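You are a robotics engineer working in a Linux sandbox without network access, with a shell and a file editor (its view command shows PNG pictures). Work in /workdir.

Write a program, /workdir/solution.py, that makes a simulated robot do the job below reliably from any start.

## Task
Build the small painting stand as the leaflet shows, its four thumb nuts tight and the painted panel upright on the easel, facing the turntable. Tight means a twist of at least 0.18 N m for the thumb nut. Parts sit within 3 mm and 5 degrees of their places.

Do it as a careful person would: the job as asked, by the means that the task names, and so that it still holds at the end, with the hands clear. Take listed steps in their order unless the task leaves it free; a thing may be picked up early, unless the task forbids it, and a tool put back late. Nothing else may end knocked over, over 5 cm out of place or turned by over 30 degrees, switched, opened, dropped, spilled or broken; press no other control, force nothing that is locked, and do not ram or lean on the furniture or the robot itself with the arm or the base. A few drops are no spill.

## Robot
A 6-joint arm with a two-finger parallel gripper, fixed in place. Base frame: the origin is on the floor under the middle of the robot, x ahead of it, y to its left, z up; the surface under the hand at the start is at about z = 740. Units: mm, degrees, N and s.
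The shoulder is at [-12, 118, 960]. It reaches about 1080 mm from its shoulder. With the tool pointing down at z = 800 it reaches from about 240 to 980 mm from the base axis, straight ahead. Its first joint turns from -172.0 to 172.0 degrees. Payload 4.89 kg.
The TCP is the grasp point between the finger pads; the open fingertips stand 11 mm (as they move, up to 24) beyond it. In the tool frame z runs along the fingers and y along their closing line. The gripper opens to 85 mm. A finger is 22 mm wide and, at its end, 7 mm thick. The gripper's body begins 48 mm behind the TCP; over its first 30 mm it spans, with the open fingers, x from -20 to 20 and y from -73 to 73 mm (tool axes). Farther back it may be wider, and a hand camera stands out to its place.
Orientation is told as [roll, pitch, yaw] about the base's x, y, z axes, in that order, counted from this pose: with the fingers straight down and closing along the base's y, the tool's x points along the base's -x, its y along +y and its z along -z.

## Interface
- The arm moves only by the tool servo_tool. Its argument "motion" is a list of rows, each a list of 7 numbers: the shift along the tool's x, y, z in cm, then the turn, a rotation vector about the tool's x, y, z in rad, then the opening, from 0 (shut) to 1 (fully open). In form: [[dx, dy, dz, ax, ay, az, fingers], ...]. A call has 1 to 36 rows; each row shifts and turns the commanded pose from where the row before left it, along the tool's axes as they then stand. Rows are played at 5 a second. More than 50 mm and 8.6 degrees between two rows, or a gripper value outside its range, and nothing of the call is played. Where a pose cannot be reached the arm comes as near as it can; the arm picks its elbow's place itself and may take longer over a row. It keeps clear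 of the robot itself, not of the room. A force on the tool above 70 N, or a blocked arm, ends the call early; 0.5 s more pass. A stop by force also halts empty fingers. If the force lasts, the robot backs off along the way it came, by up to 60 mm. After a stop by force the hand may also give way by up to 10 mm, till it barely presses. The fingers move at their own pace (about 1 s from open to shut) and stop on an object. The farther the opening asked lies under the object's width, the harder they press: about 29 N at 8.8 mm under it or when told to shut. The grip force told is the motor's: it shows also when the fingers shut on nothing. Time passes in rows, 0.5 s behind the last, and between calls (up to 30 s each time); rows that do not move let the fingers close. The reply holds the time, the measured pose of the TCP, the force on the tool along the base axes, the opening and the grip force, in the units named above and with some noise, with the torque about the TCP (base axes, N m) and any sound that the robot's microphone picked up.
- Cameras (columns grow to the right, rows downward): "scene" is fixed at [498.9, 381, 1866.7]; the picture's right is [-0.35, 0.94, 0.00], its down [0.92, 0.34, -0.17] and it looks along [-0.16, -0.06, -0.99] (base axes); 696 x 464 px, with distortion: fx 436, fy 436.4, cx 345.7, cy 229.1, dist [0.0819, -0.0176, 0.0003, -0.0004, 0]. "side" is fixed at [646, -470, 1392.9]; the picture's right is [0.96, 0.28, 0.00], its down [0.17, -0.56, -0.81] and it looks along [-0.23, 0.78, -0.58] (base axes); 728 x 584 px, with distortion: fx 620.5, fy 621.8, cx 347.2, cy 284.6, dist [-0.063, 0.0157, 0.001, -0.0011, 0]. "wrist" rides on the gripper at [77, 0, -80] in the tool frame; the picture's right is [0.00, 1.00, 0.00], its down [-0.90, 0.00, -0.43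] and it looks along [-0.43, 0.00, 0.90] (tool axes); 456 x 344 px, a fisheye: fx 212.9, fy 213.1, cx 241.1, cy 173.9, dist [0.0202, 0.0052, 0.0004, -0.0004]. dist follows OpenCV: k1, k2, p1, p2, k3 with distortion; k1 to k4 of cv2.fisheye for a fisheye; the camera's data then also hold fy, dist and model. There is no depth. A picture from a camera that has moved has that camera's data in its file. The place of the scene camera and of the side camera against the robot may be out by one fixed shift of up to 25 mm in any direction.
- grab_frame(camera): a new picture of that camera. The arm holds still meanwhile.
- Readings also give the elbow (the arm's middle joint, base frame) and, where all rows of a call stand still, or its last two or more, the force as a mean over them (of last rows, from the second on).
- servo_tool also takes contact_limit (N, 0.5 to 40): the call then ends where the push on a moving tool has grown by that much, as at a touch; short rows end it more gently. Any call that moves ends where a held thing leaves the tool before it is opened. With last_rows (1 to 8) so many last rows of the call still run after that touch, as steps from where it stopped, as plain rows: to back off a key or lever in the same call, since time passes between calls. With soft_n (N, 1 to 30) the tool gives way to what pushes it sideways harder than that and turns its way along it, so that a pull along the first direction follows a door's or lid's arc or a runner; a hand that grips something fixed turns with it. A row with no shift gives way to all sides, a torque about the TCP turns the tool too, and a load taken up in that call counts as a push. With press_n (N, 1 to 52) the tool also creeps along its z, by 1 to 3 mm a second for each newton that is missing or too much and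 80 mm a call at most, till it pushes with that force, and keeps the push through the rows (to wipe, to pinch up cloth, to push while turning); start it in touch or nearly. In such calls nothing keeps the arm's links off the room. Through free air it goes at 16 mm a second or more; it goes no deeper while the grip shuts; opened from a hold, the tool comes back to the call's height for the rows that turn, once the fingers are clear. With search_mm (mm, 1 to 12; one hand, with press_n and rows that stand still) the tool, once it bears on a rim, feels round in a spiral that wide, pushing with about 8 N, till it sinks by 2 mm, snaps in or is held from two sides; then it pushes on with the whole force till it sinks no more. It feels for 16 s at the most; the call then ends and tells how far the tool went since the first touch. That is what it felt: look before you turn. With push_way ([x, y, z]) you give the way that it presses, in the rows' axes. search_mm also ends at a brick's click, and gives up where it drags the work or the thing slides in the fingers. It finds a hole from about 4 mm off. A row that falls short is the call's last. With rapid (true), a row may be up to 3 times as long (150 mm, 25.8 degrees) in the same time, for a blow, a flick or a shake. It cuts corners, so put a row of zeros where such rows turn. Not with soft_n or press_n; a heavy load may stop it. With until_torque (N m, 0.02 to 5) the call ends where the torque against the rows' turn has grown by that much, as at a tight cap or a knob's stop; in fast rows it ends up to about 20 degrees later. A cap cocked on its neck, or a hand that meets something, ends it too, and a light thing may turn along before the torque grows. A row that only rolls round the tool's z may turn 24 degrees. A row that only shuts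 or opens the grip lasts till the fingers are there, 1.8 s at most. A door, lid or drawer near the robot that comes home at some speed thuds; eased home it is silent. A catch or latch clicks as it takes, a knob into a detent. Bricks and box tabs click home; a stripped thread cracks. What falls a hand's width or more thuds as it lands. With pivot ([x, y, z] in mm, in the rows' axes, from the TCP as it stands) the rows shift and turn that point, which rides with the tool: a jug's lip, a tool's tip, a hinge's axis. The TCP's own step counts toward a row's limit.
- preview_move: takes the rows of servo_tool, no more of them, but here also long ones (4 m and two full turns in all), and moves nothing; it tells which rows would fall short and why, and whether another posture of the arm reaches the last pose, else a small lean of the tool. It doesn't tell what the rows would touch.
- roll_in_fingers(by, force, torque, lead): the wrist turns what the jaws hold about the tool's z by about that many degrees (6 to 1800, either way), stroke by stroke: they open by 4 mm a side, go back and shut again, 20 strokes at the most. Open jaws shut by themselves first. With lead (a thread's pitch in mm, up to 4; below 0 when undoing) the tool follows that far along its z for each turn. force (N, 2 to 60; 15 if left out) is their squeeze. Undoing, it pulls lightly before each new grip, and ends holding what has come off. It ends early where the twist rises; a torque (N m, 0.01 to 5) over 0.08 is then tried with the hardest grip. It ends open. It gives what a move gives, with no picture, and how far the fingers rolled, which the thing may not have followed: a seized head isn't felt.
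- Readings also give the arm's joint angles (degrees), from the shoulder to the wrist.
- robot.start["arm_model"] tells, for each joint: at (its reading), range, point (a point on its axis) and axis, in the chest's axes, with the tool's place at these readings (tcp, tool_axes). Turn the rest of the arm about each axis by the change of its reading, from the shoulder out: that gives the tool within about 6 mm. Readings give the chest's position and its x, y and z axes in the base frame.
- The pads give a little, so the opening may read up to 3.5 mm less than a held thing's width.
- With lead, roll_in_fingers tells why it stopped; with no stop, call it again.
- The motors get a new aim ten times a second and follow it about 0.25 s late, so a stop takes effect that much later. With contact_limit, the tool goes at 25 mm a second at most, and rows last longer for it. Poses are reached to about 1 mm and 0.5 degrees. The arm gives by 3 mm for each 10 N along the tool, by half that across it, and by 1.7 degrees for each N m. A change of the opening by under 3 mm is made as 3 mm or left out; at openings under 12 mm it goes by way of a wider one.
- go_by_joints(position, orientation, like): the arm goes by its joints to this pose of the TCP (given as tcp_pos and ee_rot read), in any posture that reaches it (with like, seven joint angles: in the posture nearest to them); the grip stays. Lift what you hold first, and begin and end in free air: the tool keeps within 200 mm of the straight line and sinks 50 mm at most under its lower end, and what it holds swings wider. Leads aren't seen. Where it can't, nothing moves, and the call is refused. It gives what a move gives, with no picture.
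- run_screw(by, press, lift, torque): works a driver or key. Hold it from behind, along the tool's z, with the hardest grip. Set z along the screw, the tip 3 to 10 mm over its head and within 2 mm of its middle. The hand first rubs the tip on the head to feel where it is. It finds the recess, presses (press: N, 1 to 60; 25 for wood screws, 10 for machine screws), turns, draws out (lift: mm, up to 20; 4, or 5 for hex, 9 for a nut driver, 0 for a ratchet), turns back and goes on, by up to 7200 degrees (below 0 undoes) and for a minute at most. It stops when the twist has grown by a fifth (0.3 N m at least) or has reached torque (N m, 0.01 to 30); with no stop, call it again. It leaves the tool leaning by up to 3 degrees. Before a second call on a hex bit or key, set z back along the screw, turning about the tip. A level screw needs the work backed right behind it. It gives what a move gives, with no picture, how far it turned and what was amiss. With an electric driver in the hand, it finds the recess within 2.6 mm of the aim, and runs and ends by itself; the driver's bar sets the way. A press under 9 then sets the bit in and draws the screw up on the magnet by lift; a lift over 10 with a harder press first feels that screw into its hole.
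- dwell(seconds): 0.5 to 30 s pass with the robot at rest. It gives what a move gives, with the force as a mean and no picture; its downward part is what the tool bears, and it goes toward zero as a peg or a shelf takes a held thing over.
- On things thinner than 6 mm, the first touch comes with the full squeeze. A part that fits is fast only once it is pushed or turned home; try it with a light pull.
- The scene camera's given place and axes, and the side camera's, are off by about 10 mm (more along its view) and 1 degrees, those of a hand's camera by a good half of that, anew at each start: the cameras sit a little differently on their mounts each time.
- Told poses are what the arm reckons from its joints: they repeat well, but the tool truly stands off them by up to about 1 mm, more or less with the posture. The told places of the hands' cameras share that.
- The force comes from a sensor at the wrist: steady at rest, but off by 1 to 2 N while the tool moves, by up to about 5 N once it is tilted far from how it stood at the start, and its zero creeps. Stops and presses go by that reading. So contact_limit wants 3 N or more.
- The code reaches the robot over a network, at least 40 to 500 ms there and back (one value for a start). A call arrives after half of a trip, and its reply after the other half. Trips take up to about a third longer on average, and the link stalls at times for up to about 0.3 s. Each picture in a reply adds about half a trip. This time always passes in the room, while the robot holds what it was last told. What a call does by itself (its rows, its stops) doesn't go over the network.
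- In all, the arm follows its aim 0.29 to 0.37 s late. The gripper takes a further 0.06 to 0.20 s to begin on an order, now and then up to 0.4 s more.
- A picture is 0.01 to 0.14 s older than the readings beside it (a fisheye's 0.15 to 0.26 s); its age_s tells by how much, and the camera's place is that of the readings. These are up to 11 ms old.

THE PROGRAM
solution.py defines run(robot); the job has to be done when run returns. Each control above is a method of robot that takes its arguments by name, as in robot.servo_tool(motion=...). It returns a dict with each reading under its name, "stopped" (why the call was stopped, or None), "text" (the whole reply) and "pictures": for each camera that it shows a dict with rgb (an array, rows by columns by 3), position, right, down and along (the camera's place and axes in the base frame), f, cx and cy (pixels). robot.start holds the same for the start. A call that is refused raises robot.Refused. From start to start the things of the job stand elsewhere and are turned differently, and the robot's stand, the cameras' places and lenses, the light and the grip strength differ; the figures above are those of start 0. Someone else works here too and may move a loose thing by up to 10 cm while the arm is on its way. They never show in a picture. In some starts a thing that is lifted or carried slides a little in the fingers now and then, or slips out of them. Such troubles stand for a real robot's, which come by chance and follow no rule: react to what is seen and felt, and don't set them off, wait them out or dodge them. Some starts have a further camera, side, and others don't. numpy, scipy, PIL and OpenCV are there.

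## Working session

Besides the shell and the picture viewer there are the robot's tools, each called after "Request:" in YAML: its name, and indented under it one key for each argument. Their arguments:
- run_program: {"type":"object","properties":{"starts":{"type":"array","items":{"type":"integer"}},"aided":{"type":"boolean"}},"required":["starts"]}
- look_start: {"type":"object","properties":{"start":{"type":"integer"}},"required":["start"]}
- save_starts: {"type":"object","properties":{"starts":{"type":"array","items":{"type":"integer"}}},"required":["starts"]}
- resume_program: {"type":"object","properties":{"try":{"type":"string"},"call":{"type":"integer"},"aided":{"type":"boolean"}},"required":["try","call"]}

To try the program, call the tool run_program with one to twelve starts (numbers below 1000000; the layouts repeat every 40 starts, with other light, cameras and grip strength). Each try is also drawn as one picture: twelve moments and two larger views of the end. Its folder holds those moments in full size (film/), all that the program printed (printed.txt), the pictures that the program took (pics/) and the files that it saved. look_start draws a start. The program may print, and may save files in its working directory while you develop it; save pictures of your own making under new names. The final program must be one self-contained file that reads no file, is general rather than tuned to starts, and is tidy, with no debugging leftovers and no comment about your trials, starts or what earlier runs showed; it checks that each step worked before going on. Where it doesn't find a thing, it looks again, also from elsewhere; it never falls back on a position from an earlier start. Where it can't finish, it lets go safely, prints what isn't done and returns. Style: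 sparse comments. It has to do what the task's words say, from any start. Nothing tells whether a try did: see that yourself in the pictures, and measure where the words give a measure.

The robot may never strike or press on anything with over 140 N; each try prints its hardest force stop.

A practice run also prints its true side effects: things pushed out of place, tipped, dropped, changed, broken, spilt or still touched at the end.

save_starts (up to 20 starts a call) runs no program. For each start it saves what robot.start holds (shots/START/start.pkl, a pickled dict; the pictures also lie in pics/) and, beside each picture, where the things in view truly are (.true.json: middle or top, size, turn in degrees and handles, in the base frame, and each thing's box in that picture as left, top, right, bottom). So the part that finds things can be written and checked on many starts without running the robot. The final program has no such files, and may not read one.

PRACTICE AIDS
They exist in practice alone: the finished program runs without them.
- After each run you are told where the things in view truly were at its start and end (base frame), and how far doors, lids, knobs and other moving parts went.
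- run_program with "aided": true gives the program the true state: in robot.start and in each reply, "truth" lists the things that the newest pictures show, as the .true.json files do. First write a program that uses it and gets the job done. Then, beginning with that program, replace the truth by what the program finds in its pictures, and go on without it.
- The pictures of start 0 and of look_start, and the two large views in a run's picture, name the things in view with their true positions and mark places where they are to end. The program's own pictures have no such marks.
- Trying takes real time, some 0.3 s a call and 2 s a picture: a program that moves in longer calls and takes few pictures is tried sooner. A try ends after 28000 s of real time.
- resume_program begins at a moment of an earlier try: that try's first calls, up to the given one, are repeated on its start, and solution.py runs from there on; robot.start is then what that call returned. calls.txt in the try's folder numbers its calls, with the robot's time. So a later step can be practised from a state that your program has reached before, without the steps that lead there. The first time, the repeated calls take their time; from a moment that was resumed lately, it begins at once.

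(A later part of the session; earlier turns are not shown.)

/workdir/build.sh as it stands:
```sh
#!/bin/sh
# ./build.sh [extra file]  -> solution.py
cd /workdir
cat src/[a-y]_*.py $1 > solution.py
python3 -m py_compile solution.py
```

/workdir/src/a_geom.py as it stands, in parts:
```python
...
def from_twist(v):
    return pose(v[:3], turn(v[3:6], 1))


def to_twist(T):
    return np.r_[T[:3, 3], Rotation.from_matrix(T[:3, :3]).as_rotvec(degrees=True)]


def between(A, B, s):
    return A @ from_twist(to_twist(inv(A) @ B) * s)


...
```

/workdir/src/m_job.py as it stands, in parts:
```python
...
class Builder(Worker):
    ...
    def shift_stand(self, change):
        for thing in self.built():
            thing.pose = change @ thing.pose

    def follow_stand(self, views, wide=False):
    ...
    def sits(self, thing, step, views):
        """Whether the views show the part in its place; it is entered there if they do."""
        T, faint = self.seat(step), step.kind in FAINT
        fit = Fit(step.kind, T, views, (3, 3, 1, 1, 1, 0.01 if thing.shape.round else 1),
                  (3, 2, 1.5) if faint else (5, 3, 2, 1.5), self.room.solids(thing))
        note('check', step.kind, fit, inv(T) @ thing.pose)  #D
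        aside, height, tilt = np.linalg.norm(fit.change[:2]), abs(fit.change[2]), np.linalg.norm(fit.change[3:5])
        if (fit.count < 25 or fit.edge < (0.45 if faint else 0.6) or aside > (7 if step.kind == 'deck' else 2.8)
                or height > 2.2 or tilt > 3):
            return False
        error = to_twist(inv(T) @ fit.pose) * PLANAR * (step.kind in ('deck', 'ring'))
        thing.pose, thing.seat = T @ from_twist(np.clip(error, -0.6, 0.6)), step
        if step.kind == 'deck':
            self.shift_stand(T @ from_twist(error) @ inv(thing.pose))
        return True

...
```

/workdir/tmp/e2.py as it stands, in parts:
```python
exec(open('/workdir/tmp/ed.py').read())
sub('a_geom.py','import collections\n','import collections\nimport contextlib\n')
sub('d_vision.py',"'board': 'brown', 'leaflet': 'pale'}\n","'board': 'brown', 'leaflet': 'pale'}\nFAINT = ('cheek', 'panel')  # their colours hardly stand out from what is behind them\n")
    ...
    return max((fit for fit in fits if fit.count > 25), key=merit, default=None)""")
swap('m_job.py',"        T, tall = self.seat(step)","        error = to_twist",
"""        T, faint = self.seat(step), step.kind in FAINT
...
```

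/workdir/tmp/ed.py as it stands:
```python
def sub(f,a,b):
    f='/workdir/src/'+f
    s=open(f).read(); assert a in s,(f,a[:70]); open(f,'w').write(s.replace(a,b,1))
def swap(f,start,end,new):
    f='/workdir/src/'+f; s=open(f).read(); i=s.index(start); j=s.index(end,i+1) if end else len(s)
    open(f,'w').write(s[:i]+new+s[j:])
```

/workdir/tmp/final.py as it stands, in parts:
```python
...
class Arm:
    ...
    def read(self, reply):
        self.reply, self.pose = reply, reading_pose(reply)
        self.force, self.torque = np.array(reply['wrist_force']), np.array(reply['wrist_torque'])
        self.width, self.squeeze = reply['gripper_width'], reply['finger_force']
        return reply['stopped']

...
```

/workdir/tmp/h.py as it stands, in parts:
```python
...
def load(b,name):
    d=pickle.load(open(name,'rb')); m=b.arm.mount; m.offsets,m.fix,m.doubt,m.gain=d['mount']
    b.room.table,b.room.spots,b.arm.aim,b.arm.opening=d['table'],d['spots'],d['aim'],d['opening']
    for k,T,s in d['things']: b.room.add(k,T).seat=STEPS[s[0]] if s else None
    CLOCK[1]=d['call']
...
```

View /workdir/tmp/a.png

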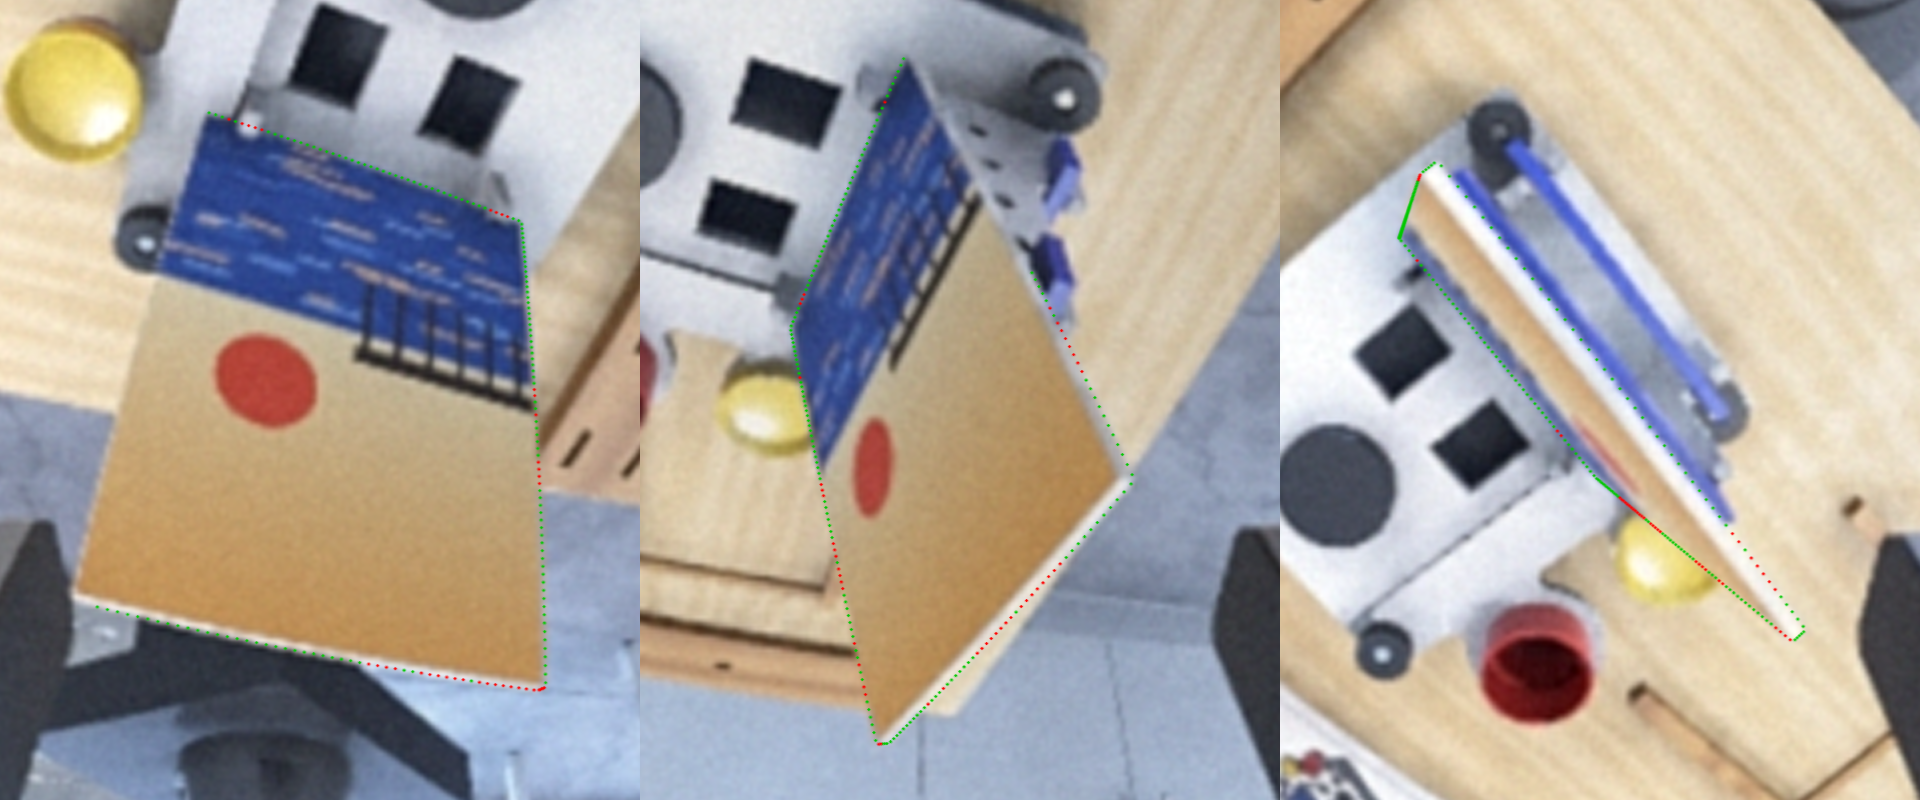

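```bash
cd /workdir && python3 - <<'EOF'
import pickle,numpy as np,glob
for run in ('023_start7','023_start27','023_start0','024_start27'):
    out=[]
    for k in range(18):
        try: d=pickle.load(open(f'runs/{run}/ck{k}.pkl','rb'))
        except Exception: continue
        out.append('%d:%.0e'%(k,max(np.abs(T[:3,:3]@T[:3,:3].T-np.eye(3)).max() for _,T,_ in d['things'])))
    print(run,*out, 'aim %.0e'%np.abs(d['aim'][:3,:3]@d['aim'][:3,:3].T-np.eye(3)).max())
EOF
```

```text
023_start7 0:6e-16 1:1e-15 2:1e-14 3:1e-14 4:9e-14 5:8e-13 6:7e-12 7:7e-11 8:6e-10 9:6e-10 10:3e-04 11:3e-03 12:2e-02 aim 4e-16
023_start27 0:4e-16 1:3e-15 2:3e-14 3:3e-14 4:2e-13 5:2e-12 6:2e-11 7:2e-10 8:2e-09 9:2e-09 10:1e-08 11:1e-07 12:1e-06 13:1e-05 14:9e-05 aim 1e-16
023_start0 0:8e-16 1:2e-15 2:2e-14 3:2e-14 4:2e-12 5:1e-11 6:1e-10 7:1e-09 8:1e-08 9:1e-08 10:1e-07 aim 2e-16
024_start27 15:8e-04 16:7e-03 aim 3e-16
```

```bash
cd /workdir && cat > tmp/e3.py <<'EOF'
exec(open('/workdir/tmp/ed.py').read())
sub('m_job.py',"            thing.pose = change @ thing.pose\n","            thing.pose = rigid(change @ thing.pose)\n")
sub('a_geom.py',"def between(","def rigid(T):\n    \"\"\"The pose without the rounding errors that would grow from update to update.\"\"\"\n    return from_twist(to_twist(T))\n\n\ndef between(")
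sub('m_job.py',"        if (fit.count < 25 or fit.edge <","        if fit.count < 25:\n            return len(views) > 2\n        if (fit.edge <")
EOF
python3 tmp/e3.py; sed -n '/def sits/,/def set_aside/p' src/m_job.py
```

```text
    def sits(self, thing, step, views):
        """Whether the views show the part in its place; it is entered there if they do."""
        T, faint = self.seat(step), step.kind in FAINT
        fit = Fit(step.kind, T, views, (3, 3, 1, 1, 1, 0.01 if thing.shape.round else 1),
                  (3, 2, 1.5) if faint else (5, 3, 2, 1.5), self.room.solids(thing))
        note('check', step.kind, fit, inv(T) @ thing.pose)  #D
        aside, height, tilt = np.linalg.norm(fit.change[:2]), abs(fit.change[2]), np.linalg.norm(fit.change[3:5])
        if fit.count < 25:
            return len(views) > 2
        if (fit.edge < (0.45 if faint else 0.6) or aside > (7 if step.kind == 'deck' else 2.8)
                or height > 2.2 or tilt > 3):
            return False
        error = to_twist(inv(T) @ fit.pose) * PLANAR * (step.kind in ('deck', 'ring'))
        thing.pose, thing.seat = T @ from_twist(np.clip(error, -0.6, 0.6)), step
        if step.kind == 'deck':
            self.shift_stand(T @ from_twist(error) @ inv(thing.pose))
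        return True

    def confirm(self, thing, step):
        """Looks whether the part sits in its place, from further sides if need be."""
        views = [self.arm.look()]
        if step.kind != 'deck' and not self.follow_stand(views):
            self.find_stand()
        while not self.sits(thing, step, views):
            if len(views) == 3:
                raise Trouble('it does not sit in its place')
            views.append(self.look_at(step.kind, self.seat(step), views, thing))

    def set_aside(self, thing, plan):
```

```bash
cd /workdir && cat > tmp/e3.py <<'EOF'
exec(open('/workdir/tmp/ed.py').read())
sub('m_job.py',"            return len(views) > 2\n","            return thing.seat is step and len(views) > 2\n")
EOF
python3 tmp/e3.py; python3 tmp/fake.py | cut -c1-170 | tail -42; ./build.sh
```

```text
  0     0 pic [ 636.2 69.8 1040. 180. -0. -83.7]
  0     0 pic [ 604.7 209.6 1040. 180. -0. -70.9]
  0     0 pic [ 542.9 338.9 1040. 180. -0. -58. ]
  0     0 pic [ 453.8 451.2 1040. 180. -0. -45.2]
  0     0 pic [ 342.1 540.9 1040. 180. -0. -32.3]
  0     0 pic [ 213.1 603.5 1040. 180. -0. -19.5]
  0     0 pic [ 73.5 635.8 1040. 180. -0. -6.6]
  0     0 pic [ -69.8 636.2 1040. 180. 0. 6.3]
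  0     0 candidate cheek <[ 886. 261.3 751.2 -116.6 -84.1 -12.2] d[ 6.1 -0.1 5.8 0.9 5.8 -7.1] e0.73 c0.53 s0.61 n252>
  0     0 pic [894.5 347.1 857.1 180. 16.5 120. ]
  0     0 pic [894.5 347.1 857.1 180. 16.5 120. ]
  0     0 inspect cheek <[970.3 341.8 741.5 -85.2 67.9 132.6] d[ 0.9 7. -2.9 14.7 15.6 -0.1] e0.62 c0.77 s0.67 n71>
  0     0 TROUBLE Trouble('there is no room to grip the cheek')
  0     0 pic [ -18.1 492.1 1030.7 179.9 0. -179.9]
  0     0 stand deck <[426. 462. 784. -0. -0. 128.6] d[ 0.1 0.2 0.7 0. -0. -0.1] e0.89 c0.77 s0.83 n334>
  0     0 check panel <[397.8 439.6 793.4 -12.4 -0. 128.6] d[-0.8 -0.5 -0.4 0.3 -0.3 0. ] e0.54 c0.35 s0.45 n254> [-0.1 0.1 0. -0. -0. 0. ]
  0     0 pic [ 333.5 461.5 1023.1 180. 2.5 180. ]
  0     0 pic [ 379.6 381.8 1023.1 -180. 2.5 -120. ]
  0     0 stand deck <[426.2 461.9 783.2 -0. 0. 128.6] d[ 0.2 -0. -0.1 -0. -0. -1.4] e0.92 c0.81 s0.86 n508>
  0     0 pic [ 382.3 425.3 1038.7 -180. -11.5 -120. ]
  0     0 pic [ 404.6 392.3 1033.2 180. 2.5 -60. ]
  0     0 inspect panel <[397.5 438.5 791.6 -12. 0.2 128.3] d[-0.1 -0.1 -0. -0.1 0. 0. ] e0.81 c0.12 s0.71 n491>
  0     0 paint 11.19
  0     0 pic [ 504.8 416.5 932.6 -180. 16.5 -30. ]
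  0     0 pic [ 504.8 416.5 932.6 -180. 16.5 -30. ]
  0     0 pic [ 504.8 416.5 932.6 -180. 16.5 -30. ]
  0     0 stand deck <[426.2 462. 783.4 -0. -0. 128.7] d[ 0. 0.1 0.1 0. -0. 0. ] e0.92 c0.80 s0.86 n866>
  0     0 check cheek <[348.5 460.8 782.5 -0.3 0.2 128.4] d[ 0.4 0.1 -0.8 0. -0.3 -0.2] e0.73 c0.26 s0.50 n167> [-0.7 -0.1 0.1 0. 0. 0. ]
  0     0 check cheek <[408. 385.8 781.8 -0.5 -0.5 128.9] d[ 0.2 -0.6 -1.6 0.8 -0.1 0.2] e0.77 c0.50 s0.63 n161> [ 0.8 -0.1 0.1 0. 0. 0. ]
  0     0 check bar <[356.2 404.6 810.7 -0.2 -0.8 128.7] d[ 1.1 -0.8 -0.7 0.8 0.3 0.1] e0.87 c0.85 s0.86 n127> [ 0.1 -0.1 0.1 0. 0. 0. ]
  0     0 check bar <[369.3 416.4 883.6 -0.1 0. 128.5] d[-0.2 -0.3 0.3 0. -0.1 -0.1] e0.91 c0.66 s0.78 n122> [0.1 0. 0.1 0. 0. 0. ]
  0     0 check cup <[383.7 577. 761.6 0.1 -0.8 128.7] d[-0.8 1. -1.8 0.5 0.6 -0. ] e0.96 c0.83 s0.89 n204> [-0.8 0.1 -0. 0. 0. 0. ]
  0     0 check dish <[325.9 522.7 782.3 0.2 -0.7 128.7] d[-0. 1.6 -1. 0.4 0.6 -0. ] e0.80 c0.79 s0.80 n224> [-0.6 -0. 0.1 0. 0. 0. ]
  0     0 check turntable <[471.3 497.7 775.3 0.6 -0.4 128.6] d[-0.1 -0.5 0. -0.1 0.7 -0. ] e1.00 c0.86 s0.93 n282> [-0. 0.1 -0.1 0. 0. 0. ]
  0     0 check panel <[397.9 439.6 793.8 -12.5 0. 128.3] d[-1.1 -0.5 -0.1 0.3 -0.4 -0.3] e0.73 c-0.02 s0.35 n738> [-0.5 1.8 -1.8 -0. 0.3 -0.2]
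  0     0 entry False 16.00 [-0. -0. 16. -0. 0. -0.] [0. 0. 0.]
  0     0 down False 10.29 [-0. -0. 10.29 -0. 0. -0. ] [0. 0. 0.] [0. 0. 0.]
  0     0 push {}  10.29 [-0. -0. 10.29 -0. 0. -0. ] [0. 0. 0.]
  0     0 probe 1 [-0. 0.5 0. 0. 0. 0. ] [0. 0. 0.]
  0     0 probe 2 [ 0. -0.5 0. 0. 0. 0. ] [0. 0. 0.]
  0     0 hold <[471.5 497.7 798.7 0.2 -0.1 143.7] d[-0.4 0. 0. 0. 0.2 0. ] e0.99 c0.79 s0.89 n58> <[471.7 498. 798. 0.1 -0. 143.7] d[-0.8 0.1 0.7 0.1 0.1 -0. ] e1.00 c0.
```

```bash
cd /workdir && sed -i 's/or height > 2.2 or tilt > 3)/or height > 2.8 or tilt > 3)/' src/m_job.py && ./build.sh && grep -c '#D' solution.py
```

```text
52
```

Request:
run_program:
  starts: [40,41,42,43,44,45,46,47,48,49,50,51]

```text
start 40: the program ran to its end; ended at 1385 s after 606 calls; force stops 0; side effects: none; picture: runs/025_start40/film.png
truly, at the start (base frame, mm): steel base plate middle [374.0, 311.0, 772.0], turned 123.0 degrees; truss rib middle [499.0, 173.0, 768.0], turned -36.0 degrees; truss rib middle [532.0, 150.0, 768.0], turned -36.0 degrees; deck plate middle [272.0, 532.0, 758.0], turned -46.0 degrees; ring arm middle [750.0, 117.0, 757.0], turned -45.0 degrees; easel cheek middle [568.0, 131.0, 812.0], turned -36.0 degrees; easel cheek middle [600.0, 108.0, 812.0], turned -36.0 degrees; cross bar middle [579.0, 497.0, 751.0], turned -28.0 degrees; cross bar middle [639.0, 264.0, 762.0], turned -36.0 degrees; small turntable middle [114.0, 464.0, 750.0], turned 26.0 degrees; rinse cup middle [163.0, 612.0, 778.0], turned 38.0 degrees; palette dish middle [255.0, 809.0, 749.0], turned 57.0 degrees; painted panel middle [665.0, 301.0, 834.0], turned -36.0 degrees; thumb nut middle [0.0, 492.0, 748.0], turned 96.0 degrees; thumb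 nut middle [148.0, 341.0, 748.0], turned -49.0 degrees; thumb nut middle [433.0, 520.0, 748.0], turned -143.0 degrees
truly, at the end (base frame, mm): steel base plate middle [374.0, 309.0, 772.0], turned 123.0 degrees; truss rib middle [336.0, 368.0, 761.0], turned -57.0 degrees; truss rib middle [412.0, 250.0, 761.0], turned 123.0 degrees; deck plate middle [375.0, 309.0, 781.0], turned 123.0 degrees; ring arm middle [319.0, 393.0, 787.0], turned 123.0 degrees; easel cheek middle [559.0, 137.0, 812.0], turned -36.0 degrees; easel cheek middle [574.0, 125.0, 822.0], turned -15.0 degrees; cross bar middle [579.0, 497.0, 751.0], turned -28.0 degrees; cross bar middle [637.0, 265.0, 762.0], turned -36.0 degrees; small turntable middle [114.0, 464.0, 750.0], turned 26.0 degrees; rinse cup middle [163.0, 612.0, 778.0], turned 38.0 degrees; palette dish middle [255.0, 809.0, 749.0], turned 57.0 degrees; painted panel middle [662.0, 299.0, 834.0], turned -36.0 degrees; thumb nut middle [337.0, 202.0, 793.0], turned 48.0 degrees; thumb nut middle [412.0, 417.0, 798.0], turned -92.0 degrees; thumb nut middle [261.0, 319.0, 798.0], turned -176.0 degrees
Stopped, as there is no room to grip the cheek. Not done: fitting 2 x cheek, fitting 2 x bar, fitting 1 x cup, fitting 1 x dish, fitting 1 x turntable, fitting 1 x panel.

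start 41: the program ran to its end; ended at 578 s after 182 calls; force stops 0; side effects: none; picture: runs/025_start41/film.png
truly, at the start (base frame, mm): steel base plate middle [348.0, 407.0, 772.0], turned 132.0 degrees; truss rib middle [448.0, 267.0, 768.0], turned -45.0 degrees; truss rib middle [476.0, 238.0, 768.0], turned -45.0 degrees; deck plate middle [233.0, 607.0, 758.0], turned -53.0 degrees; ring arm middle [627.0, 117.0, 757.0], turned -47.0 degrees; easel cheek middle [508.0, 214.0, 812.0], turned -45.0 degrees; easel cheek middle [537.0, 186.0, 812.0], turned -45.0 degrees; cross bar middle [602.0, 509.0, 751.0], turned 169.0 degrees; cross bar middle [506.0, 463.0, 751.0], turned 140.0 degrees; small turntable middle [133.0, 460.0, 750.0], turned -94.0 degrees; rinse cup middle [223.0, 907.0, 766.0], turned -149.0 degrees; palette dish middle [322.0, 792.0, 749.0], turned -114.0 degrees; painted panel middle [632.0, 366.0, 834.0], turned -45.0 degrees; thumb nut middle [78.0, 817.0, 753.0], turned 45.0 degrees; thumb nut middle [149.0, 776.0, 760.0], turned 95.0 degrees; thumb nut middle [75.0, 498.0, 748.0], turned 47.0 degrees
truly, at the end (base frame, mm): steel base plate middle [348.0, 407.0, 772.0], turned 132.0 degrees; truss rib middle [448.0, 267.0, 768.0], turned -45.0 degrees; truss rib middle [476.0, 238.0, 768.0], turned -45.0 degrees; deck plate middle [233.0, 607.0, 758.0], turned -53.0 degrees; ring arm middle [627.0, 117.0, 757.0], turned -47.0 degrees; easel cheek middle [508.0, 214.0, 812.0], turned -45.0 degrees; easel cheek middle [599.0, 152.0, 763.0], turned -47.0 degrees; cross bar middle [602.0, 509.0, 751.0], turned 169.0 degrees; cross bar middle [506.0, 463.0, 751.0], turned 140.0 degrees; small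 turntable middle [133.0, 460.0, 750.0], turned -94.0 degrees; rinse cup middle [223.0, 907.0, 766.0], turned -149.0 degrees; palette dish middle [322.0, 792.0, 749.0], turned -114.0 degrees; painted panel middle [632.0, 366.0, 834.0], turned -45.0 degrees; thumb nut middle [78.0, 817.0, 753.0], turned 45.0 degrees; thumb nut middle [149.0, 776.0, 760.0], turned 95.0 degrees; thumb nut middle [75.0, 498.0, 748.0], turned 47.0 degrees
Stopped, as there is no room to grip the rib. Not done: fitting 2 x rib, fitting 1 x deck, fitting 1 x ring, fitting 4 x nut, fitting 2 x cheek, fitting 2 x bar, fitting 1 x cup, fitting 1 x dish, fitting 1 x turntable, fitting 1 x panel, tightening the nuts.

start 42: the program ran to its end; ended at 314 s after 137 calls; force stops 0; side effects: none; picture: runs/025_start42/film.png
truly, at the start (base frame, mm): steel base plate middle [436.0, 350.0, 772.0], turned 25.0 degrees; truss rib middle [448.0, 125.0, 768.0], turned -45.0 degrees; truss rib middle [476.0, 97.0, 768.0], turned -45.0 degrees; deck plate middle [220.0, 471.0, 758.0], turned -40.0 degrees; ring arm middle [745.0, 118.0, 757.0], turned -38.0 degrees; easel cheek middle [508.0, 73.0, 812.0], turned -45.0 degrees; easel cheek middle [537.0, 45.0, 812.0], turned -45.0 degrees; cross bar middle [625.0, 361.0, 751.0], turned 138.0 degrees; cross bar middle [699.0, 283.0, 751.0], turned 24.0 degrees; small turntable middle [391.0, 558.0, 750.0], turned 116.0 degrees; rinse cup middle [223.0, 778.0, 766.0], turned 73.0 degrees; palette dish middle [139.0, 629.0, 762.0], turned -45.0 degrees; painted panel middle [632.0, 225.0, 834.0], turned -45.0 degrees; thumb nut middle [-4.0, 436.0, 748.0], turned -171.0 degrees; thumb nut middle [36.0, 405.0, 748.0],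 turned 95.0 degrees; thumb nut middle [319.0, 644.0, 748.0], turned 38.0 degrees
truly, at the end (base frame, mm): steel base plate middle [436.0, 350.0, 772.0], turned 25.0 degrees; truss rib middle [500.0, 380.0, 761.0], turned 25.0 degrees; truss rib middle [373.0, 320.0, 761.0], turned -155.0 degrees; deck plate middle [436.0, 350.0, 781.0], turned 25.0 degrees; ring arm middle [745.0, 118.0, 757.0], turned -38.0 degrees; easel cheek middle [508.0, 73.0, 812.0], turned -45.0 degrees; easel cheek middle [537.0, 45.0, 812.0], turned -45.0 degrees; cross bar middle [625.0, 361.0, 751.0], turned 138.0 degrees; cross bar middle [699.0, 283.0, 751.0], turned 24.0 degrees; small turntable middle [391.0, 558.0, 750.0], turned 116.0 degrees; rinse cup middle [223.0, 778.0, 766.0], turned 73.0 degrees; palette dish middle [139.0, 629.0, 762.0], turned -45.0 degrees; painted panel middle [632.0, 224.0, 834.0], turned -45.0 degrees; thumb nut middle [-4.0, 436.0, 748.0], turned -171.0 degrees; thumb nut middle [36.0, 405.0, 748.0], turned 95.0 degrees; thumb nut middle [319.0, 644.0, 748.0], turned 38.0 degrees
Stopped, as there is no room to grip the ring. Not done: fitting 1 x ring, fitting 4 x nut, fitting 2 x cheek, fitting 2 x bar, fitting 1 x cup, fitting 1 x dish, fitting 1 x turntable, fitting 1 x panel, tightening the nuts.

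start 43: the program ran to its end; ended at 1682 s after 732 calls; force stops 0; side effects: none; picture: runs/025_start43/film.png
truly, at the start (base frame, mm): steel base plate middle [348.0, 415.0, 772.0], turned -65.0 degrees; truss rib middle [389.0, 233.0, 768.0], turned -48.0 degrees; truss rib middle [415.0, 203.0, 768.0], turned -48.0 degrees; deck plate middle [195.0, 585.0, 758.0], turned -45.0 degrees; ring arm middle [600.0, 99.0, 757.0], turned -37.0 degrees; easel cheek middle [447.0, 178.0, 812.0], turned -48.0 degrees; easel cheek middle [473.0, 148.0, 812.0], turned -48.0 degrees; cross bar middle [598.0, 442.0, 751.0], turned 158.0 degrees; cross bar middle [544.0, 292.0, 762.0], turned -48.0 degrees; small turntable middle [277.0, 744.0, 750.0], turned -74.0 degrees; rinse cup middle [348.0, 693.0, 766.0], turned -126.0 degrees; palette dish middle [269.0, 871.0, 757.0], turned -18.0 degrees; painted panel middle [578.0, 323.0, 834.0], turned -48.0 degrees; thumb nut middle [52.0, 515.0, 748.0], turned -13.0 degrees; thumb nut middle [102.0, 742.0, 760.0], turned 143.0 degrees; thumb nut middle [192.0, 332.0, 748.0], turned 178.0 degrees
truly, at the end (base frame, mm): steel base plate middle [347.0, 414.0, 772.0], turned -65.0 degrees; truss rib middle [377.0, 351.0, 761.0], turned -65.0 degrees; truss rib middle [318.0, 478.0, 761.0], turned -65.0 degrees; deck plate middle [348.0, 415.0, 781.0], turned -65.0 degrees; ring arm middle [390.0, 324.0, 787.0], turned -65.0 degrees; easel cheek middle [383.0, 484.0, 839.0], turned -65.0 degrees; easel cheek middle [424.0, 397.0, 839.0], turned -65.0 degrees; cross bar middle [430.0, 453.0, 824.0], turned -65.0 degrees; cross bar middle [413.0, 445.0, 896.0], turned 115.0 degrees; small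 turntable middle [295.0, 390.0, 787.0], turned -94.0 degrees; rinse cup middle [359.0, 294.0, 790.0], turned -147.0 degrees; palette dish middle [429.0, 332.0, 794.0], turned -35.0 degrees; painted panel middle [397.0, 437.0, 882.0], turned -65.0 degrees; thumb nut middle [458.0, 388.0, 798.0], turned -92.0 degrees; thumb nut middle [399.0, 516.0, 793.0], turned 107.0 degrees; thumb nut middle [236.0, 440.0, 793.0], turned 97.0 degrees
The painting stand is built.

start 44: the program ran to its end; ended at 1915 s after 832 calls; force stops 0; side effects: none; picture: runs/025_start44/film.png
truly, at the start (base frame, mm): steel base plate middle [368.0, 485.0, 772.0], turned -53.0 degrees; truss rib middle [439.0, 322.0, 768.0], turned -37.0 degrees; truss rib middle [471.0, 298.0, 768.0], turned -37.0 degrees; deck plate middle [268.0, 676.0, 758.0], turned -48.0 degrees; ring arm middle [757.0, 285.0, 757.0], turned -59.0 degrees; easel cheek middle [506.0, 279.0, 812.0], turned -37.0 degrees; easel cheek middle [538.0, 254.0, 812.0], turned -37.0 degrees; cross bar middle [618.0, 557.0, 751.0], turned -66.0 degrees; cross bar middle [519.0, 676.0, 751.0], turned 127.0 degrees; small turntable middle [91.0, 756.0, 754.0], turned -45.0 degrees; rinse cup middle [303.0, 882.0, 766.0], turned 31.0 degrees; palette dish middle [141.0, 805.0, 762.0], turned -45.0 degrees; painted panel middle [608.0, 446.0, 834.0], turned -37.0 degrees; thumb nut middle [148.0, 495.0, 748.0], turned 60.0 degrees; thumb nut middle [56.0, 590.0, 748.0], turned -59.0 degrees; thumb nut middle [43.0, 656.0, 760.0], turned 10.0 degrees
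truly, at the end (base frame, mm): steel base plate middle [368.0, 485.0, 772.0], turned -54.0 degrees; truss rib middle [409.0, 429.0, 761.0], turned -54.0 degrees; truss rib middle [326.0, 541.0, 761.0], turned -54.0 degrees; deck plate middle [368.0, 485.0, 781.0], turned -53.0 degrees; ring arm middle [427.0, 404.0, 787.0], turned -54.0 degrees; easel cheek middle [390.0, 561.0, 839.0], turned -54.0 degrees; easel cheek middle [447.0, 484.0, 839.0], turned -54.0 degrees; cross bar middle [442.0, 540.0, 824.0], turned -54.0 degrees; cross bar middle [428.0, 529.0, 896.0], turned -54.0 degrees; small turntable middle [322.0, 450.0, 787.0], turned -85.0 degrees; rinse cup middle [404.0, 367.0, 790.0], turned -8.0 degrees; palette dish middle [465.0, 421.0, 794.0], turned -69.0 degrees; painted panel middle [412.0, 519.0, 882.0], turned -54.0 degrees; thumb nut middle [482.0, 482.0, 798.0], turned 8.0 degrees; thumb nut middle [254.0, 488.0, 793.0], turned -100.0 degrees; thumb nut middle [398.0, 595.0, 793.0], turned -45.0 degrees
The painting stand is built.

start 45: the program ran to its end; ended at 1845 s after 750 calls; force stops 0; side effects: none; picture: runs/025_start45/film.png
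truly, at the start (base frame, mm): steel base plate middle [485.0, 447.0, 772.0], turned -39.0 degrees; truss rib middle [554.0, 231.0, 768.0], turned -45.0 degrees; truss rib middle [582.0, 203.0, 768.0], turned -45.0 degrees; deck plate middle [347.0, 609.0, 758.0], turned -54.0 degrees; ring arm middle [821.0, 183.0, 757.0], turned -51.0 degrees; easel cheek middle [614.0, 179.0, 812.0], turned -45.0 degrees; easel cheek middle [643.0, 151.0, 812.0], turned -45.0 degrees; cross bar middle [585.0, 342.0, 751.0], turned -120.0 degrees; cross bar middle [421.0, 272.0, 751.0], turned -19.0 degrees; small turntable middle [170.0, 691.0, 754.0], turned -45.0 degrees; rinse cup middle [421.0, 787.0, 766.0], turned 64.0 degrees; palette dish middle [286.0, 820.0, 761.0], turned -162.0 degrees; painted panel middle [738.0, 331.0, 834.0], turned -45.0 degrees; thumb nut middle [206.0, 466.0, 748.0], turned 44.0 degrees; thumb nut middle [200.0, 771.0, 760.0], turned -89.0 degrees; thumb nut middle [376.0, 854.0, 748.0], turned -40.0 degrees
truly, at the end (base frame, mm): steel base plate middle [484.0, 447.0, 772.0], turned -39.0 degrees; truss rib middle [538.0, 403.0, 761.0], turned -39.0 degrees; truss rib middle [430.0, 492.0, 761.0], turned -39.0 degrees; deck plate middle [484.0, 448.0, 781.0], turned -39.0 degrees; ring arm middle [563.0, 384.0, 787.0], turned -39.0 degrees; easel cheek middle [486.0, 527.0, 839.0], turned -39.0 degrees; easel cheek middle [560.0, 466.0, 839.0], turned -39.0 degrees; cross bar middle [530.0, 505.0, 896.0], turned 141.0 degrees; cross bar middle [541.0, 519.0, 824.0], turned -39.0 degrees; small turntable middle [447.0, 403.0, 787.0], turned -84.0 degrees; rinse cup middle [548.0, 343.0, 790.0], turned 41.0 degrees; palette dish middle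 [595.0, 409.0, 794.0], turned -171.0 degrees; painted panel middle [519.0, 490.0, 882.0], turned -39.0 degrees; thumb nut middle [595.0, 473.0, 798.0], turned -9.0 degrees; thumb nut middle [373.0, 422.0, 793.0], turned -158.0 degrees; thumb nut middle [487.0, 561.0, 793.0], turned -83.0 degrees
The painting stand is built.

start 46: the program ran to its end; ended at 1813 s after 949 calls; force stops 0; side effects: none; picture: runs/025_start46/film.png
truly, at the start (base frame, mm): steel base plate middle [409.0, 537.0, 772.0], turned 32.0 degrees; truss rib middle [392.0, 283.0, 768.0], turned -43.0 degrees; truss rib middle [422.0, 256.0, 768.0], turned -43.0 degrees; deck plate middle [184.0, 645.0, 758.0], turned -50.0 degrees; ring arm middle [645.0, 225.0, 757.0], turned -46.0 degrees; easel cheek middle [455.0, 233.0, 812.0], turned -43.0 degrees; easel cheek middle [484.0, 206.0, 812.0], turned -43.0 degrees; cross bar middle [644.0, 457.0, 751.0], turned -56.0 degrees; cross bar middle [542.0, 356.0, 762.0], turned -43.0 degrees; small turntable middle [212.0, 925.0, 750.0], turned 170.0 degrees; rinse cup middle [94.0, 791.0, 778.0], turned -123.0 degrees; palette dish middle [103.0, 489.0, 749.0], turned 70.0 degrees; painted panel middle [573.0, 390.0, 834.0], turned -43.0 degrees; thumb nut middle [-77.0, 715.0, 748.0], turned 81.0 degrees; thumb nut middle [84.0, 885.0, 752.0], turned -94.0 degrees; thumb nut middle [180.0, 424.0, 748.0], turned 35.0 degrees
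truly, at the end (base frame, mm): steel base plate middle [409.0, 537.0, 772.0], turned 32.0 degrees; truss rib middle [468.0, 575.0, 761.0], turned 32.0 degrees; truss rib middle [349.0, 500.0, 761.0], turned 32.0 degrees; deck plate middle [408.0, 538.0, 781.0], turned 32.0 degrees; ring arm middle [493.0, 591.0, 787.0], turned 32.0 degrees; easel cheek middle [334.0, 565.0, 839.0], turned 32.0 degrees; easel cheek middle [416.0, 616.0, 839.0], turned 32.0 degrees; cross bar middle [359.0, 615.0, 824.0], turned -148.0 degrees; cross bar middle [370.0, 599.0, 896.0], turned 32.0 degrees; small turntable middle [439.0, 488.0, 787.0], turned 143.0 degrees; rinse cup middle [527.0, 566.0, 790.0], turned -166.0 degrees; palette dish middle [479.0, 630.0, 794.0], turned 43.0 degrees; painted panel middle [378.0, 584.0, 882.0], turned 32.0 degrees; thumb nut middle [301.0, 576.0, 793.0], turned -8.0 degrees; thumb nut middle [397.0, 424.0, 793.0], turned -179.0 degrees; thumb nut middle [516.0, 498.0, 798.0], turned -7.0 degrees
The painting stand is built.

start 47: the program ran to its end; ended at 1665 s after 719 calls; force stops 0; side effects: none; picture: runs/025_start47/film.png
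truly, at the start (base frame, mm): steel base plate middle [583.0, 29.0, 772.0], turned -90.0 degrees; truss rib middle [454.0, -169.0, 768.0], turned -90.0 degrees; truss rib middle [454.0, -209.0, 768.0], turned -90.0 degrees; deck plate middle [543.0, 237.0, 758.0], turned -87.0 degrees; ring arm middle [568.0, -403.0, 757.0], turned -94.0 degrees; easel cheek middle [460.0, -249.0, 812.0], turned -90.0 degrees; easel cheek middle [461.0, -289.0, 812.0], turned -90.0 degrees; cross bar middle [747.0, -255.0, 751.0], turned 169.0 degrees; cross bar middle [495.0, -110.0, 751.0], turned 145.0 degrees; small turntable middle [529.0, 404.0, 754.0], turned -92.0 degrees; rinse cup middle [735.0, 333.0, 766.0], turned 120.0 degrees; palette dish middle [667.0, 415.0, 761.0], turned -165.0 degrees; painted panel middle [655.0, -229.0, 834.0], turned -90.0 degrees; thumb nut middle [440.0, 367.0, 760.0], turned 177.0 degrees; thumb nut middle [376.0, 259.0, 748.0], turned 1.0 degrees; thumb nut middle [352.0, 431.0, 748.0], turned 106.0 degrees
truly, at the end (base frame, mm): steel base plate middle [583.0, 29.0, 772.0], turned -90.0 degrees; truss rib middle [584.0, -41.0, 761.0], turned -90.0 degrees; truss rib middle [583.0, 99.0, 761.0], turned -90.0 degrees; deck plate middle [584.0, 28.0, 781.0], turned -90.0 degrees; ring arm middle [584.0, -72.0, 787.0], turned -90.0 degrees; easel cheek middle [645.0, -19.0, 839.0], turned -90.0 degrees; easel cheek middle [645.0, 77.0, 839.0], turned -90.0 degrees; cross bar middle [656.0, 28.0, 896.0], turned 90.0 degrees; cross bar middle [674.0, 29.0, 824.0], turned -90.0 degrees; small turntable middle [525.0, 28.0, 787.0], turned -136.0 degrees; rinse cup middle [544.0, -89.0, 790.0], turned 75.0 degrees; palette dish middle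 [623.0, -81.0, 794.0], turned -180.0 degrees; painted panel middle [555.0, -229.0, 760.0], turned -90.0 degrees; thumb nut middle [673.0, -41.0, 798.0], turned 41.0 degrees; thumb nut middle [493.0, -42.0, 798.0], turned -59.0 degrees; thumb nut middle [672.0, 99.0, 793.0], turned 108.0 degrees
Stopped, as there is no room to grip the panel. Not done: fitting 1 x panel.

start 48: the program ran to its end; ended at 1245 s after 602 calls; force stops 0; side effects: none; picture: runs/025_start48/film.png
truly, at the start (base frame, mm): steel base plate middle [342.0, 418.0, 772.0], turned 175.0 degrees; truss rib middle [371.0, 178.0, 768.0], turned -45.0 degrees; truss rib middle [399.0, 150.0, 768.0], turned -45.0 degrees; deck plate middle [153.0, 571.0, 758.0], turned -50.0 degrees; ring arm middle [630.0, 134.0, 757.0], turned -43.0 degrees; easel cheek middle [431.0, 126.0, 812.0], turned -45.0 degrees; easel cheek middle [459.0, 97.0, 812.0], turned -45.0 degrees; cross bar middle [319.0, 178.0, 743.0], turned -134.0 degrees; cross bar middle [551.0, 450.0, 751.0], turned 121.0 degrees; small turntable middle [18.0, 651.0, 754.0], turned -45.0 degrees; rinse cup middle [250.0, 710.0, 766.0], turned 127.0 degrees; palette dish middle [81.0, 795.0, 752.0], turned 81.0 degrees; painted panel middle [555.0, 277.0, 834.0], turned -45.0 degrees; thumb nut middle [120.0, 323.0, 748.0], turned -70.0 degrees; thumb nut middle [-47.0, 684.0, 748.0], turned 91.0 degrees; thumb nut middle [17.0, 420.0, 748.0], turned -155.0 degrees
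truly, at the end (base frame, mm): steel base plate middle [341.0, 417.0, 772.0], turned 175.0 degrees; truss rib middle [272.0, 423.0, 761.0], turned -5.0 degrees; truss rib middle [411.0, 411.0, 761.0], turned -5.0 degrees; deck plate middle [342.0, 417.0, 781.0], turned 175.0 degrees; ring arm middle [241.0, 426.0, 787.0], turned 175.0 degrees; easel cheek middle [288.0, 359.0, 839.0], turned 175.0 degrees; easel cheek middle [383.0, 350.0, 839.0], turned 175.0 degrees; cross bar middle [832.0, 406.0, 743.0], turned -104.0 degrees; cross bar middle [333.0, 326.0, 824.0], turned -5.0 degrees; small turntable middle [18.0, 651.0, 754.0], turned -45.0 degrees; rinse cup middle [250.0, 710.0, 766.0], turned 127.0 degrees; palette dish middle [81.0, 795.0, 752.0], turned 81.0 degrees; painted panel middle [555.0, 277.0, 834.0], turned -45.0 degrees; thumb nut middle [263.0, 334.0, 798.0], turned -117.0 degrees; thumb nut middle [419.0, 501.0, 793.0], turned 9.0 degrees; thumb nut middle [280.0, 513.0, 798.0], turned 136.0 degrees
Stopped, as there is no clear way. Not done: fitting 1 x bar, fitting 1 x cup, fitting 1 x dish, fitting 1 x turntable, fitting 1 x panel.

start 49: the program ran to its end; ended at 1470 s after 688 calls; force stops 0; side effects: none; picture: runs/025_start49/film.png
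truly, at the start (base frame, mm): steel base plate middle [415.0, 501.0, 772.0], turned 56.0 degrees; truss rib middle [459.0, 296.0, 768.0], turned -42.0 degrees; truss rib middle [489.0, 269.0, 768.0], turned -42.0 degrees; deck plate middle [225.0, 631.0, 758.0], turned -45.0 degrees; ring arm middle [683.0, 199.0, 757.0], turned -42.0 degrees; easel cheek middle [523.0, 247.0, 812.0], turned -42.0 degrees; easel cheek middle [553.0, 221.0, 812.0], turned -42.0 degrees; cross bar middle [580.0, 342.0, 762.0], turned -42.0 degrees; cross bar middle [320.0, 346.0, 751.0], turned 139.0 degrees; small turntable middle [322.0, 757.0, 750.0], turned -113.0 degrees; rinse cup middle [136.0, 812.0, 778.0], turned -112.0 degrees; palette dish middle [242.0, 912.0, 749.0], turned 63.0 degrees; painted panel middle [637.0, 406.0, 834.0], turned -42.0 degrees; thumb nut middle [71.0, 574.0, 748.0], turned 70.0 degrees; thumb nut middle [20.0, 745.0, 748.0], turned 142.0 degrees; thumb nut middle [60.0, 695.0, 760.0], turned -87.0 degrees
truly, at the end (base frame, mm): steel base plate middle [415.0, 501.0, 772.0], turned 56.0 degrees; truss rib middle [454.0, 560.0, 761.0], turned -124.0 degrees; truss rib middle [375.0, 444.0, 761.0], turned -124.0 degrees; deck plate middle [415.0, 502.0, 781.0], turned 56.0 degrees; ring arm middle [471.0, 586.0, 787.0], turned 56.0 degrees; easel cheek middle [337.0, 497.0, 839.0], turned 56.0 degrees; easel cheek middle [391.0, 577.0, 839.0], turned 56.0 degrees; cross bar middle [355.0, 543.0, 896.0], turned 56.0 degrees; cross bar middle [340.0, 553.0, 824.0], turned -124.0 degrees; small turntable middle [463.0, 470.0, 787.0], turned -132.0 degrees; rinse cup middle [513.0, 575.0, 790.0], turned -132.0 degrees; palette dish middle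 [443.0, 616.0, 794.0], turned 44.0 degrees; painted panel middle [370.0, 533.0, 882.0], turned 56.0 degrees; thumb nut middle [380.0, 610.0, 798.0], turned 7.0 degrees; thumb nut middle [301.0, 494.0, 793.0], turned 45.0 degrees; thumb nut middle [529.0, 509.0, 798.0], turned -167.0 degrees
The painting stand is built.

start 50: the program ran to its end; ended at 1440 s after 668 calls; force stops 0; side effects: none; picture: runs/025_start50/film.png
truly, at the start (base frame, mm): steel base plate middle [475.0, 457.0, 772.0], turned -49.0 degrees; truss rib middle [518.0, 196.0, 768.0], turned -45.0 degrees; truss rib middle [547.0, 168.0, 768.0], turned -45.0 degrees; deck plate middle [315.0, 577.0, 758.0], turned -44.0 degrees; ring arm middle [743.0, 112.0, 757.0], turned -45.0 degrees; easel cheek middle [579.0, 144.0, 812.0], turned -45.0 degrees; easel cheek middle [607.0, 115.0, 812.0], turned -45.0 degrees; cross bar middle [794.0, 323.0, 751.0], turned 5.0 degrees; cross bar middle [650.0, 30.0, 751.0], turned 141.0 degrees; small turntable middle [449.0, 660.0, 750.0], turned -50.0 degrees; rinse cup middle [400.0, 738.0, 766.0], turned 50.0 degrees; palette dish middle [274.0, 843.0, 761.0], turned 102.0 degrees; painted panel middle [703.0, 295.0, 834.0], turned -45.0 degrees; thumb nut middle [206.0, 448.0, 748.0], turned 153.0 degrees; thumb nut middle [144.0, 491.0, 748.0], turned 138.0 degrees; thumb nut middle [243.0, 393.0, 748.0], turned 61.0 degrees
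truly, at the end (base frame, mm): steel base plate middle [475.0, 457.0, 772.0], turned -49.0 degrees; truss rib middle [521.0, 404.0, 761.0], turned -49.0 degrees; truss rib middle [429.0, 510.0, 761.0], turned -49.0 degrees; deck plate middle [475.0, 457.0, 781.0], turned -49.0 degrees; ring arm middle [541.0, 381.0, 787.0], turned -49.0 degrees; easel cheek middle [490.0, 534.0, 839.0], turned -49.0 degrees; easel cheek middle [554.0, 461.0, 839.0], turned -49.0 degrees; cross bar middle [530.0, 504.0, 896.0], turned -49.0 degrees; cross bar middle [544.0, 517.0, 824.0], turned -49.0 degrees; small turntable middle [431.0, 419.0, 787.0], turned -69.0 degrees; rinse cup middle [521.0, 344.0, 790.0], turned 16.0 degrees; palette dish middle [577.0, 401.0, 794.0], turned 83.0 degrees; painted panel middle [516.0, 493.0, 882.0], turned -49.0 degrees; thumb nut middle [589.0, 463.0, 798.0], turned 105.0 degrees; thumb nut middle [497.0, 568.0, 793.0], turned 99.0 degrees; thumb nut middle [453.0, 345.0, 798.0], turned 10.0 degrees
The painting stand is built.

start 51: the program ran to its end; ended at 1399 s after 702 calls; force stops 0; side effects: none; picture: runs/025_start51/film.png
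truly, at the start (base frame, mm): steel base plate middle [477.0, 480.0, 772.0], turned 159.0 degrees; truss rib middle [516.0, 255.0, 768.0], turned -44.0 degrees; truss rib middle [545.0, 227.0, 768.0], turned -44.0 degrees; deck plate middle [260.0, 595.0, 758.0], turned -45.0 degrees; ring arm middle [735.0, 167.0, 757.0], turned -47.0 degrees; easel cheek middle [578.0, 204.0, 812.0], turned -44.0 degrees; easel cheek middle [607.0, 176.0, 812.0], turned -44.0 degrees; cross bar middle [639.0, 297.0, 762.0], turned -44.0 degrees; cross bar middle [667.0, 326.0, 762.0], turned -44.0 degrees; small turntable middle [122.0, 503.0, 750.0], turned 10.0 degrees; rinse cup middle [400.0, 740.0, 766.0], turned -50.0 degrees; palette dish middle [122.0, 685.0, 762.0], turned -67.0 degrees; painted panel middle [698.0, 359.0, 834.0], turned -44.0 degrees; thumb nut middle [202.0, 462.0, 748.0], turned -131.0 degrees; thumb nut middle [309.0, 777.0, 748.0], turned 178.0 degrees; thumb nut middle [-9.0, 565.0, 748.0], turned 160.0 degrees
truly, at the end (base frame, mm): steel base plate middle [476.0, 479.0, 772.0], turned 159.0 degrees; truss rib middle [541.0, 454.0, 761.0], turned -21.0 degrees; truss rib middle [411.0, 504.0, 761.0], turned -21.0 degrees; deck plate middle [476.0, 479.0, 781.0], turned 159.0 degrees; ring arm middle [382.0, 514.0, 787.0], turned 159.0 degrees; easel cheek middle [499.0, 403.0, 839.0], turned 159.0 degrees; easel cheek middle [409.0, 437.0, 839.0], turned 159.0 degrees; cross bar middle [444.0, 393.0, 824.0], turned -21.0 degrees; cross bar middle [450.0, 410.0, 896.0], turned -21.0 degrees; small turntable middle [496.0, 533.0, 787.0], turned -11.0 degrees; rinse cup middle [382.0, 556.0, 790.0], turned -55.0 degrees; palette dish middle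 [359.0, 480.0, 794.0], turned -57.0 degrees; painted panel middle [457.0, 427.0, 882.0], turned 159.0 degrees; thumb nut middle [379.0, 420.0, 798.0], turned -172.0 degrees; thumb nut middle [510.0, 370.0, 793.0], turned 157.0 degrees; thumb nut middle [442.0, 588.0, 798.0], turned 107.0 degrees
The painting stand is built.
```

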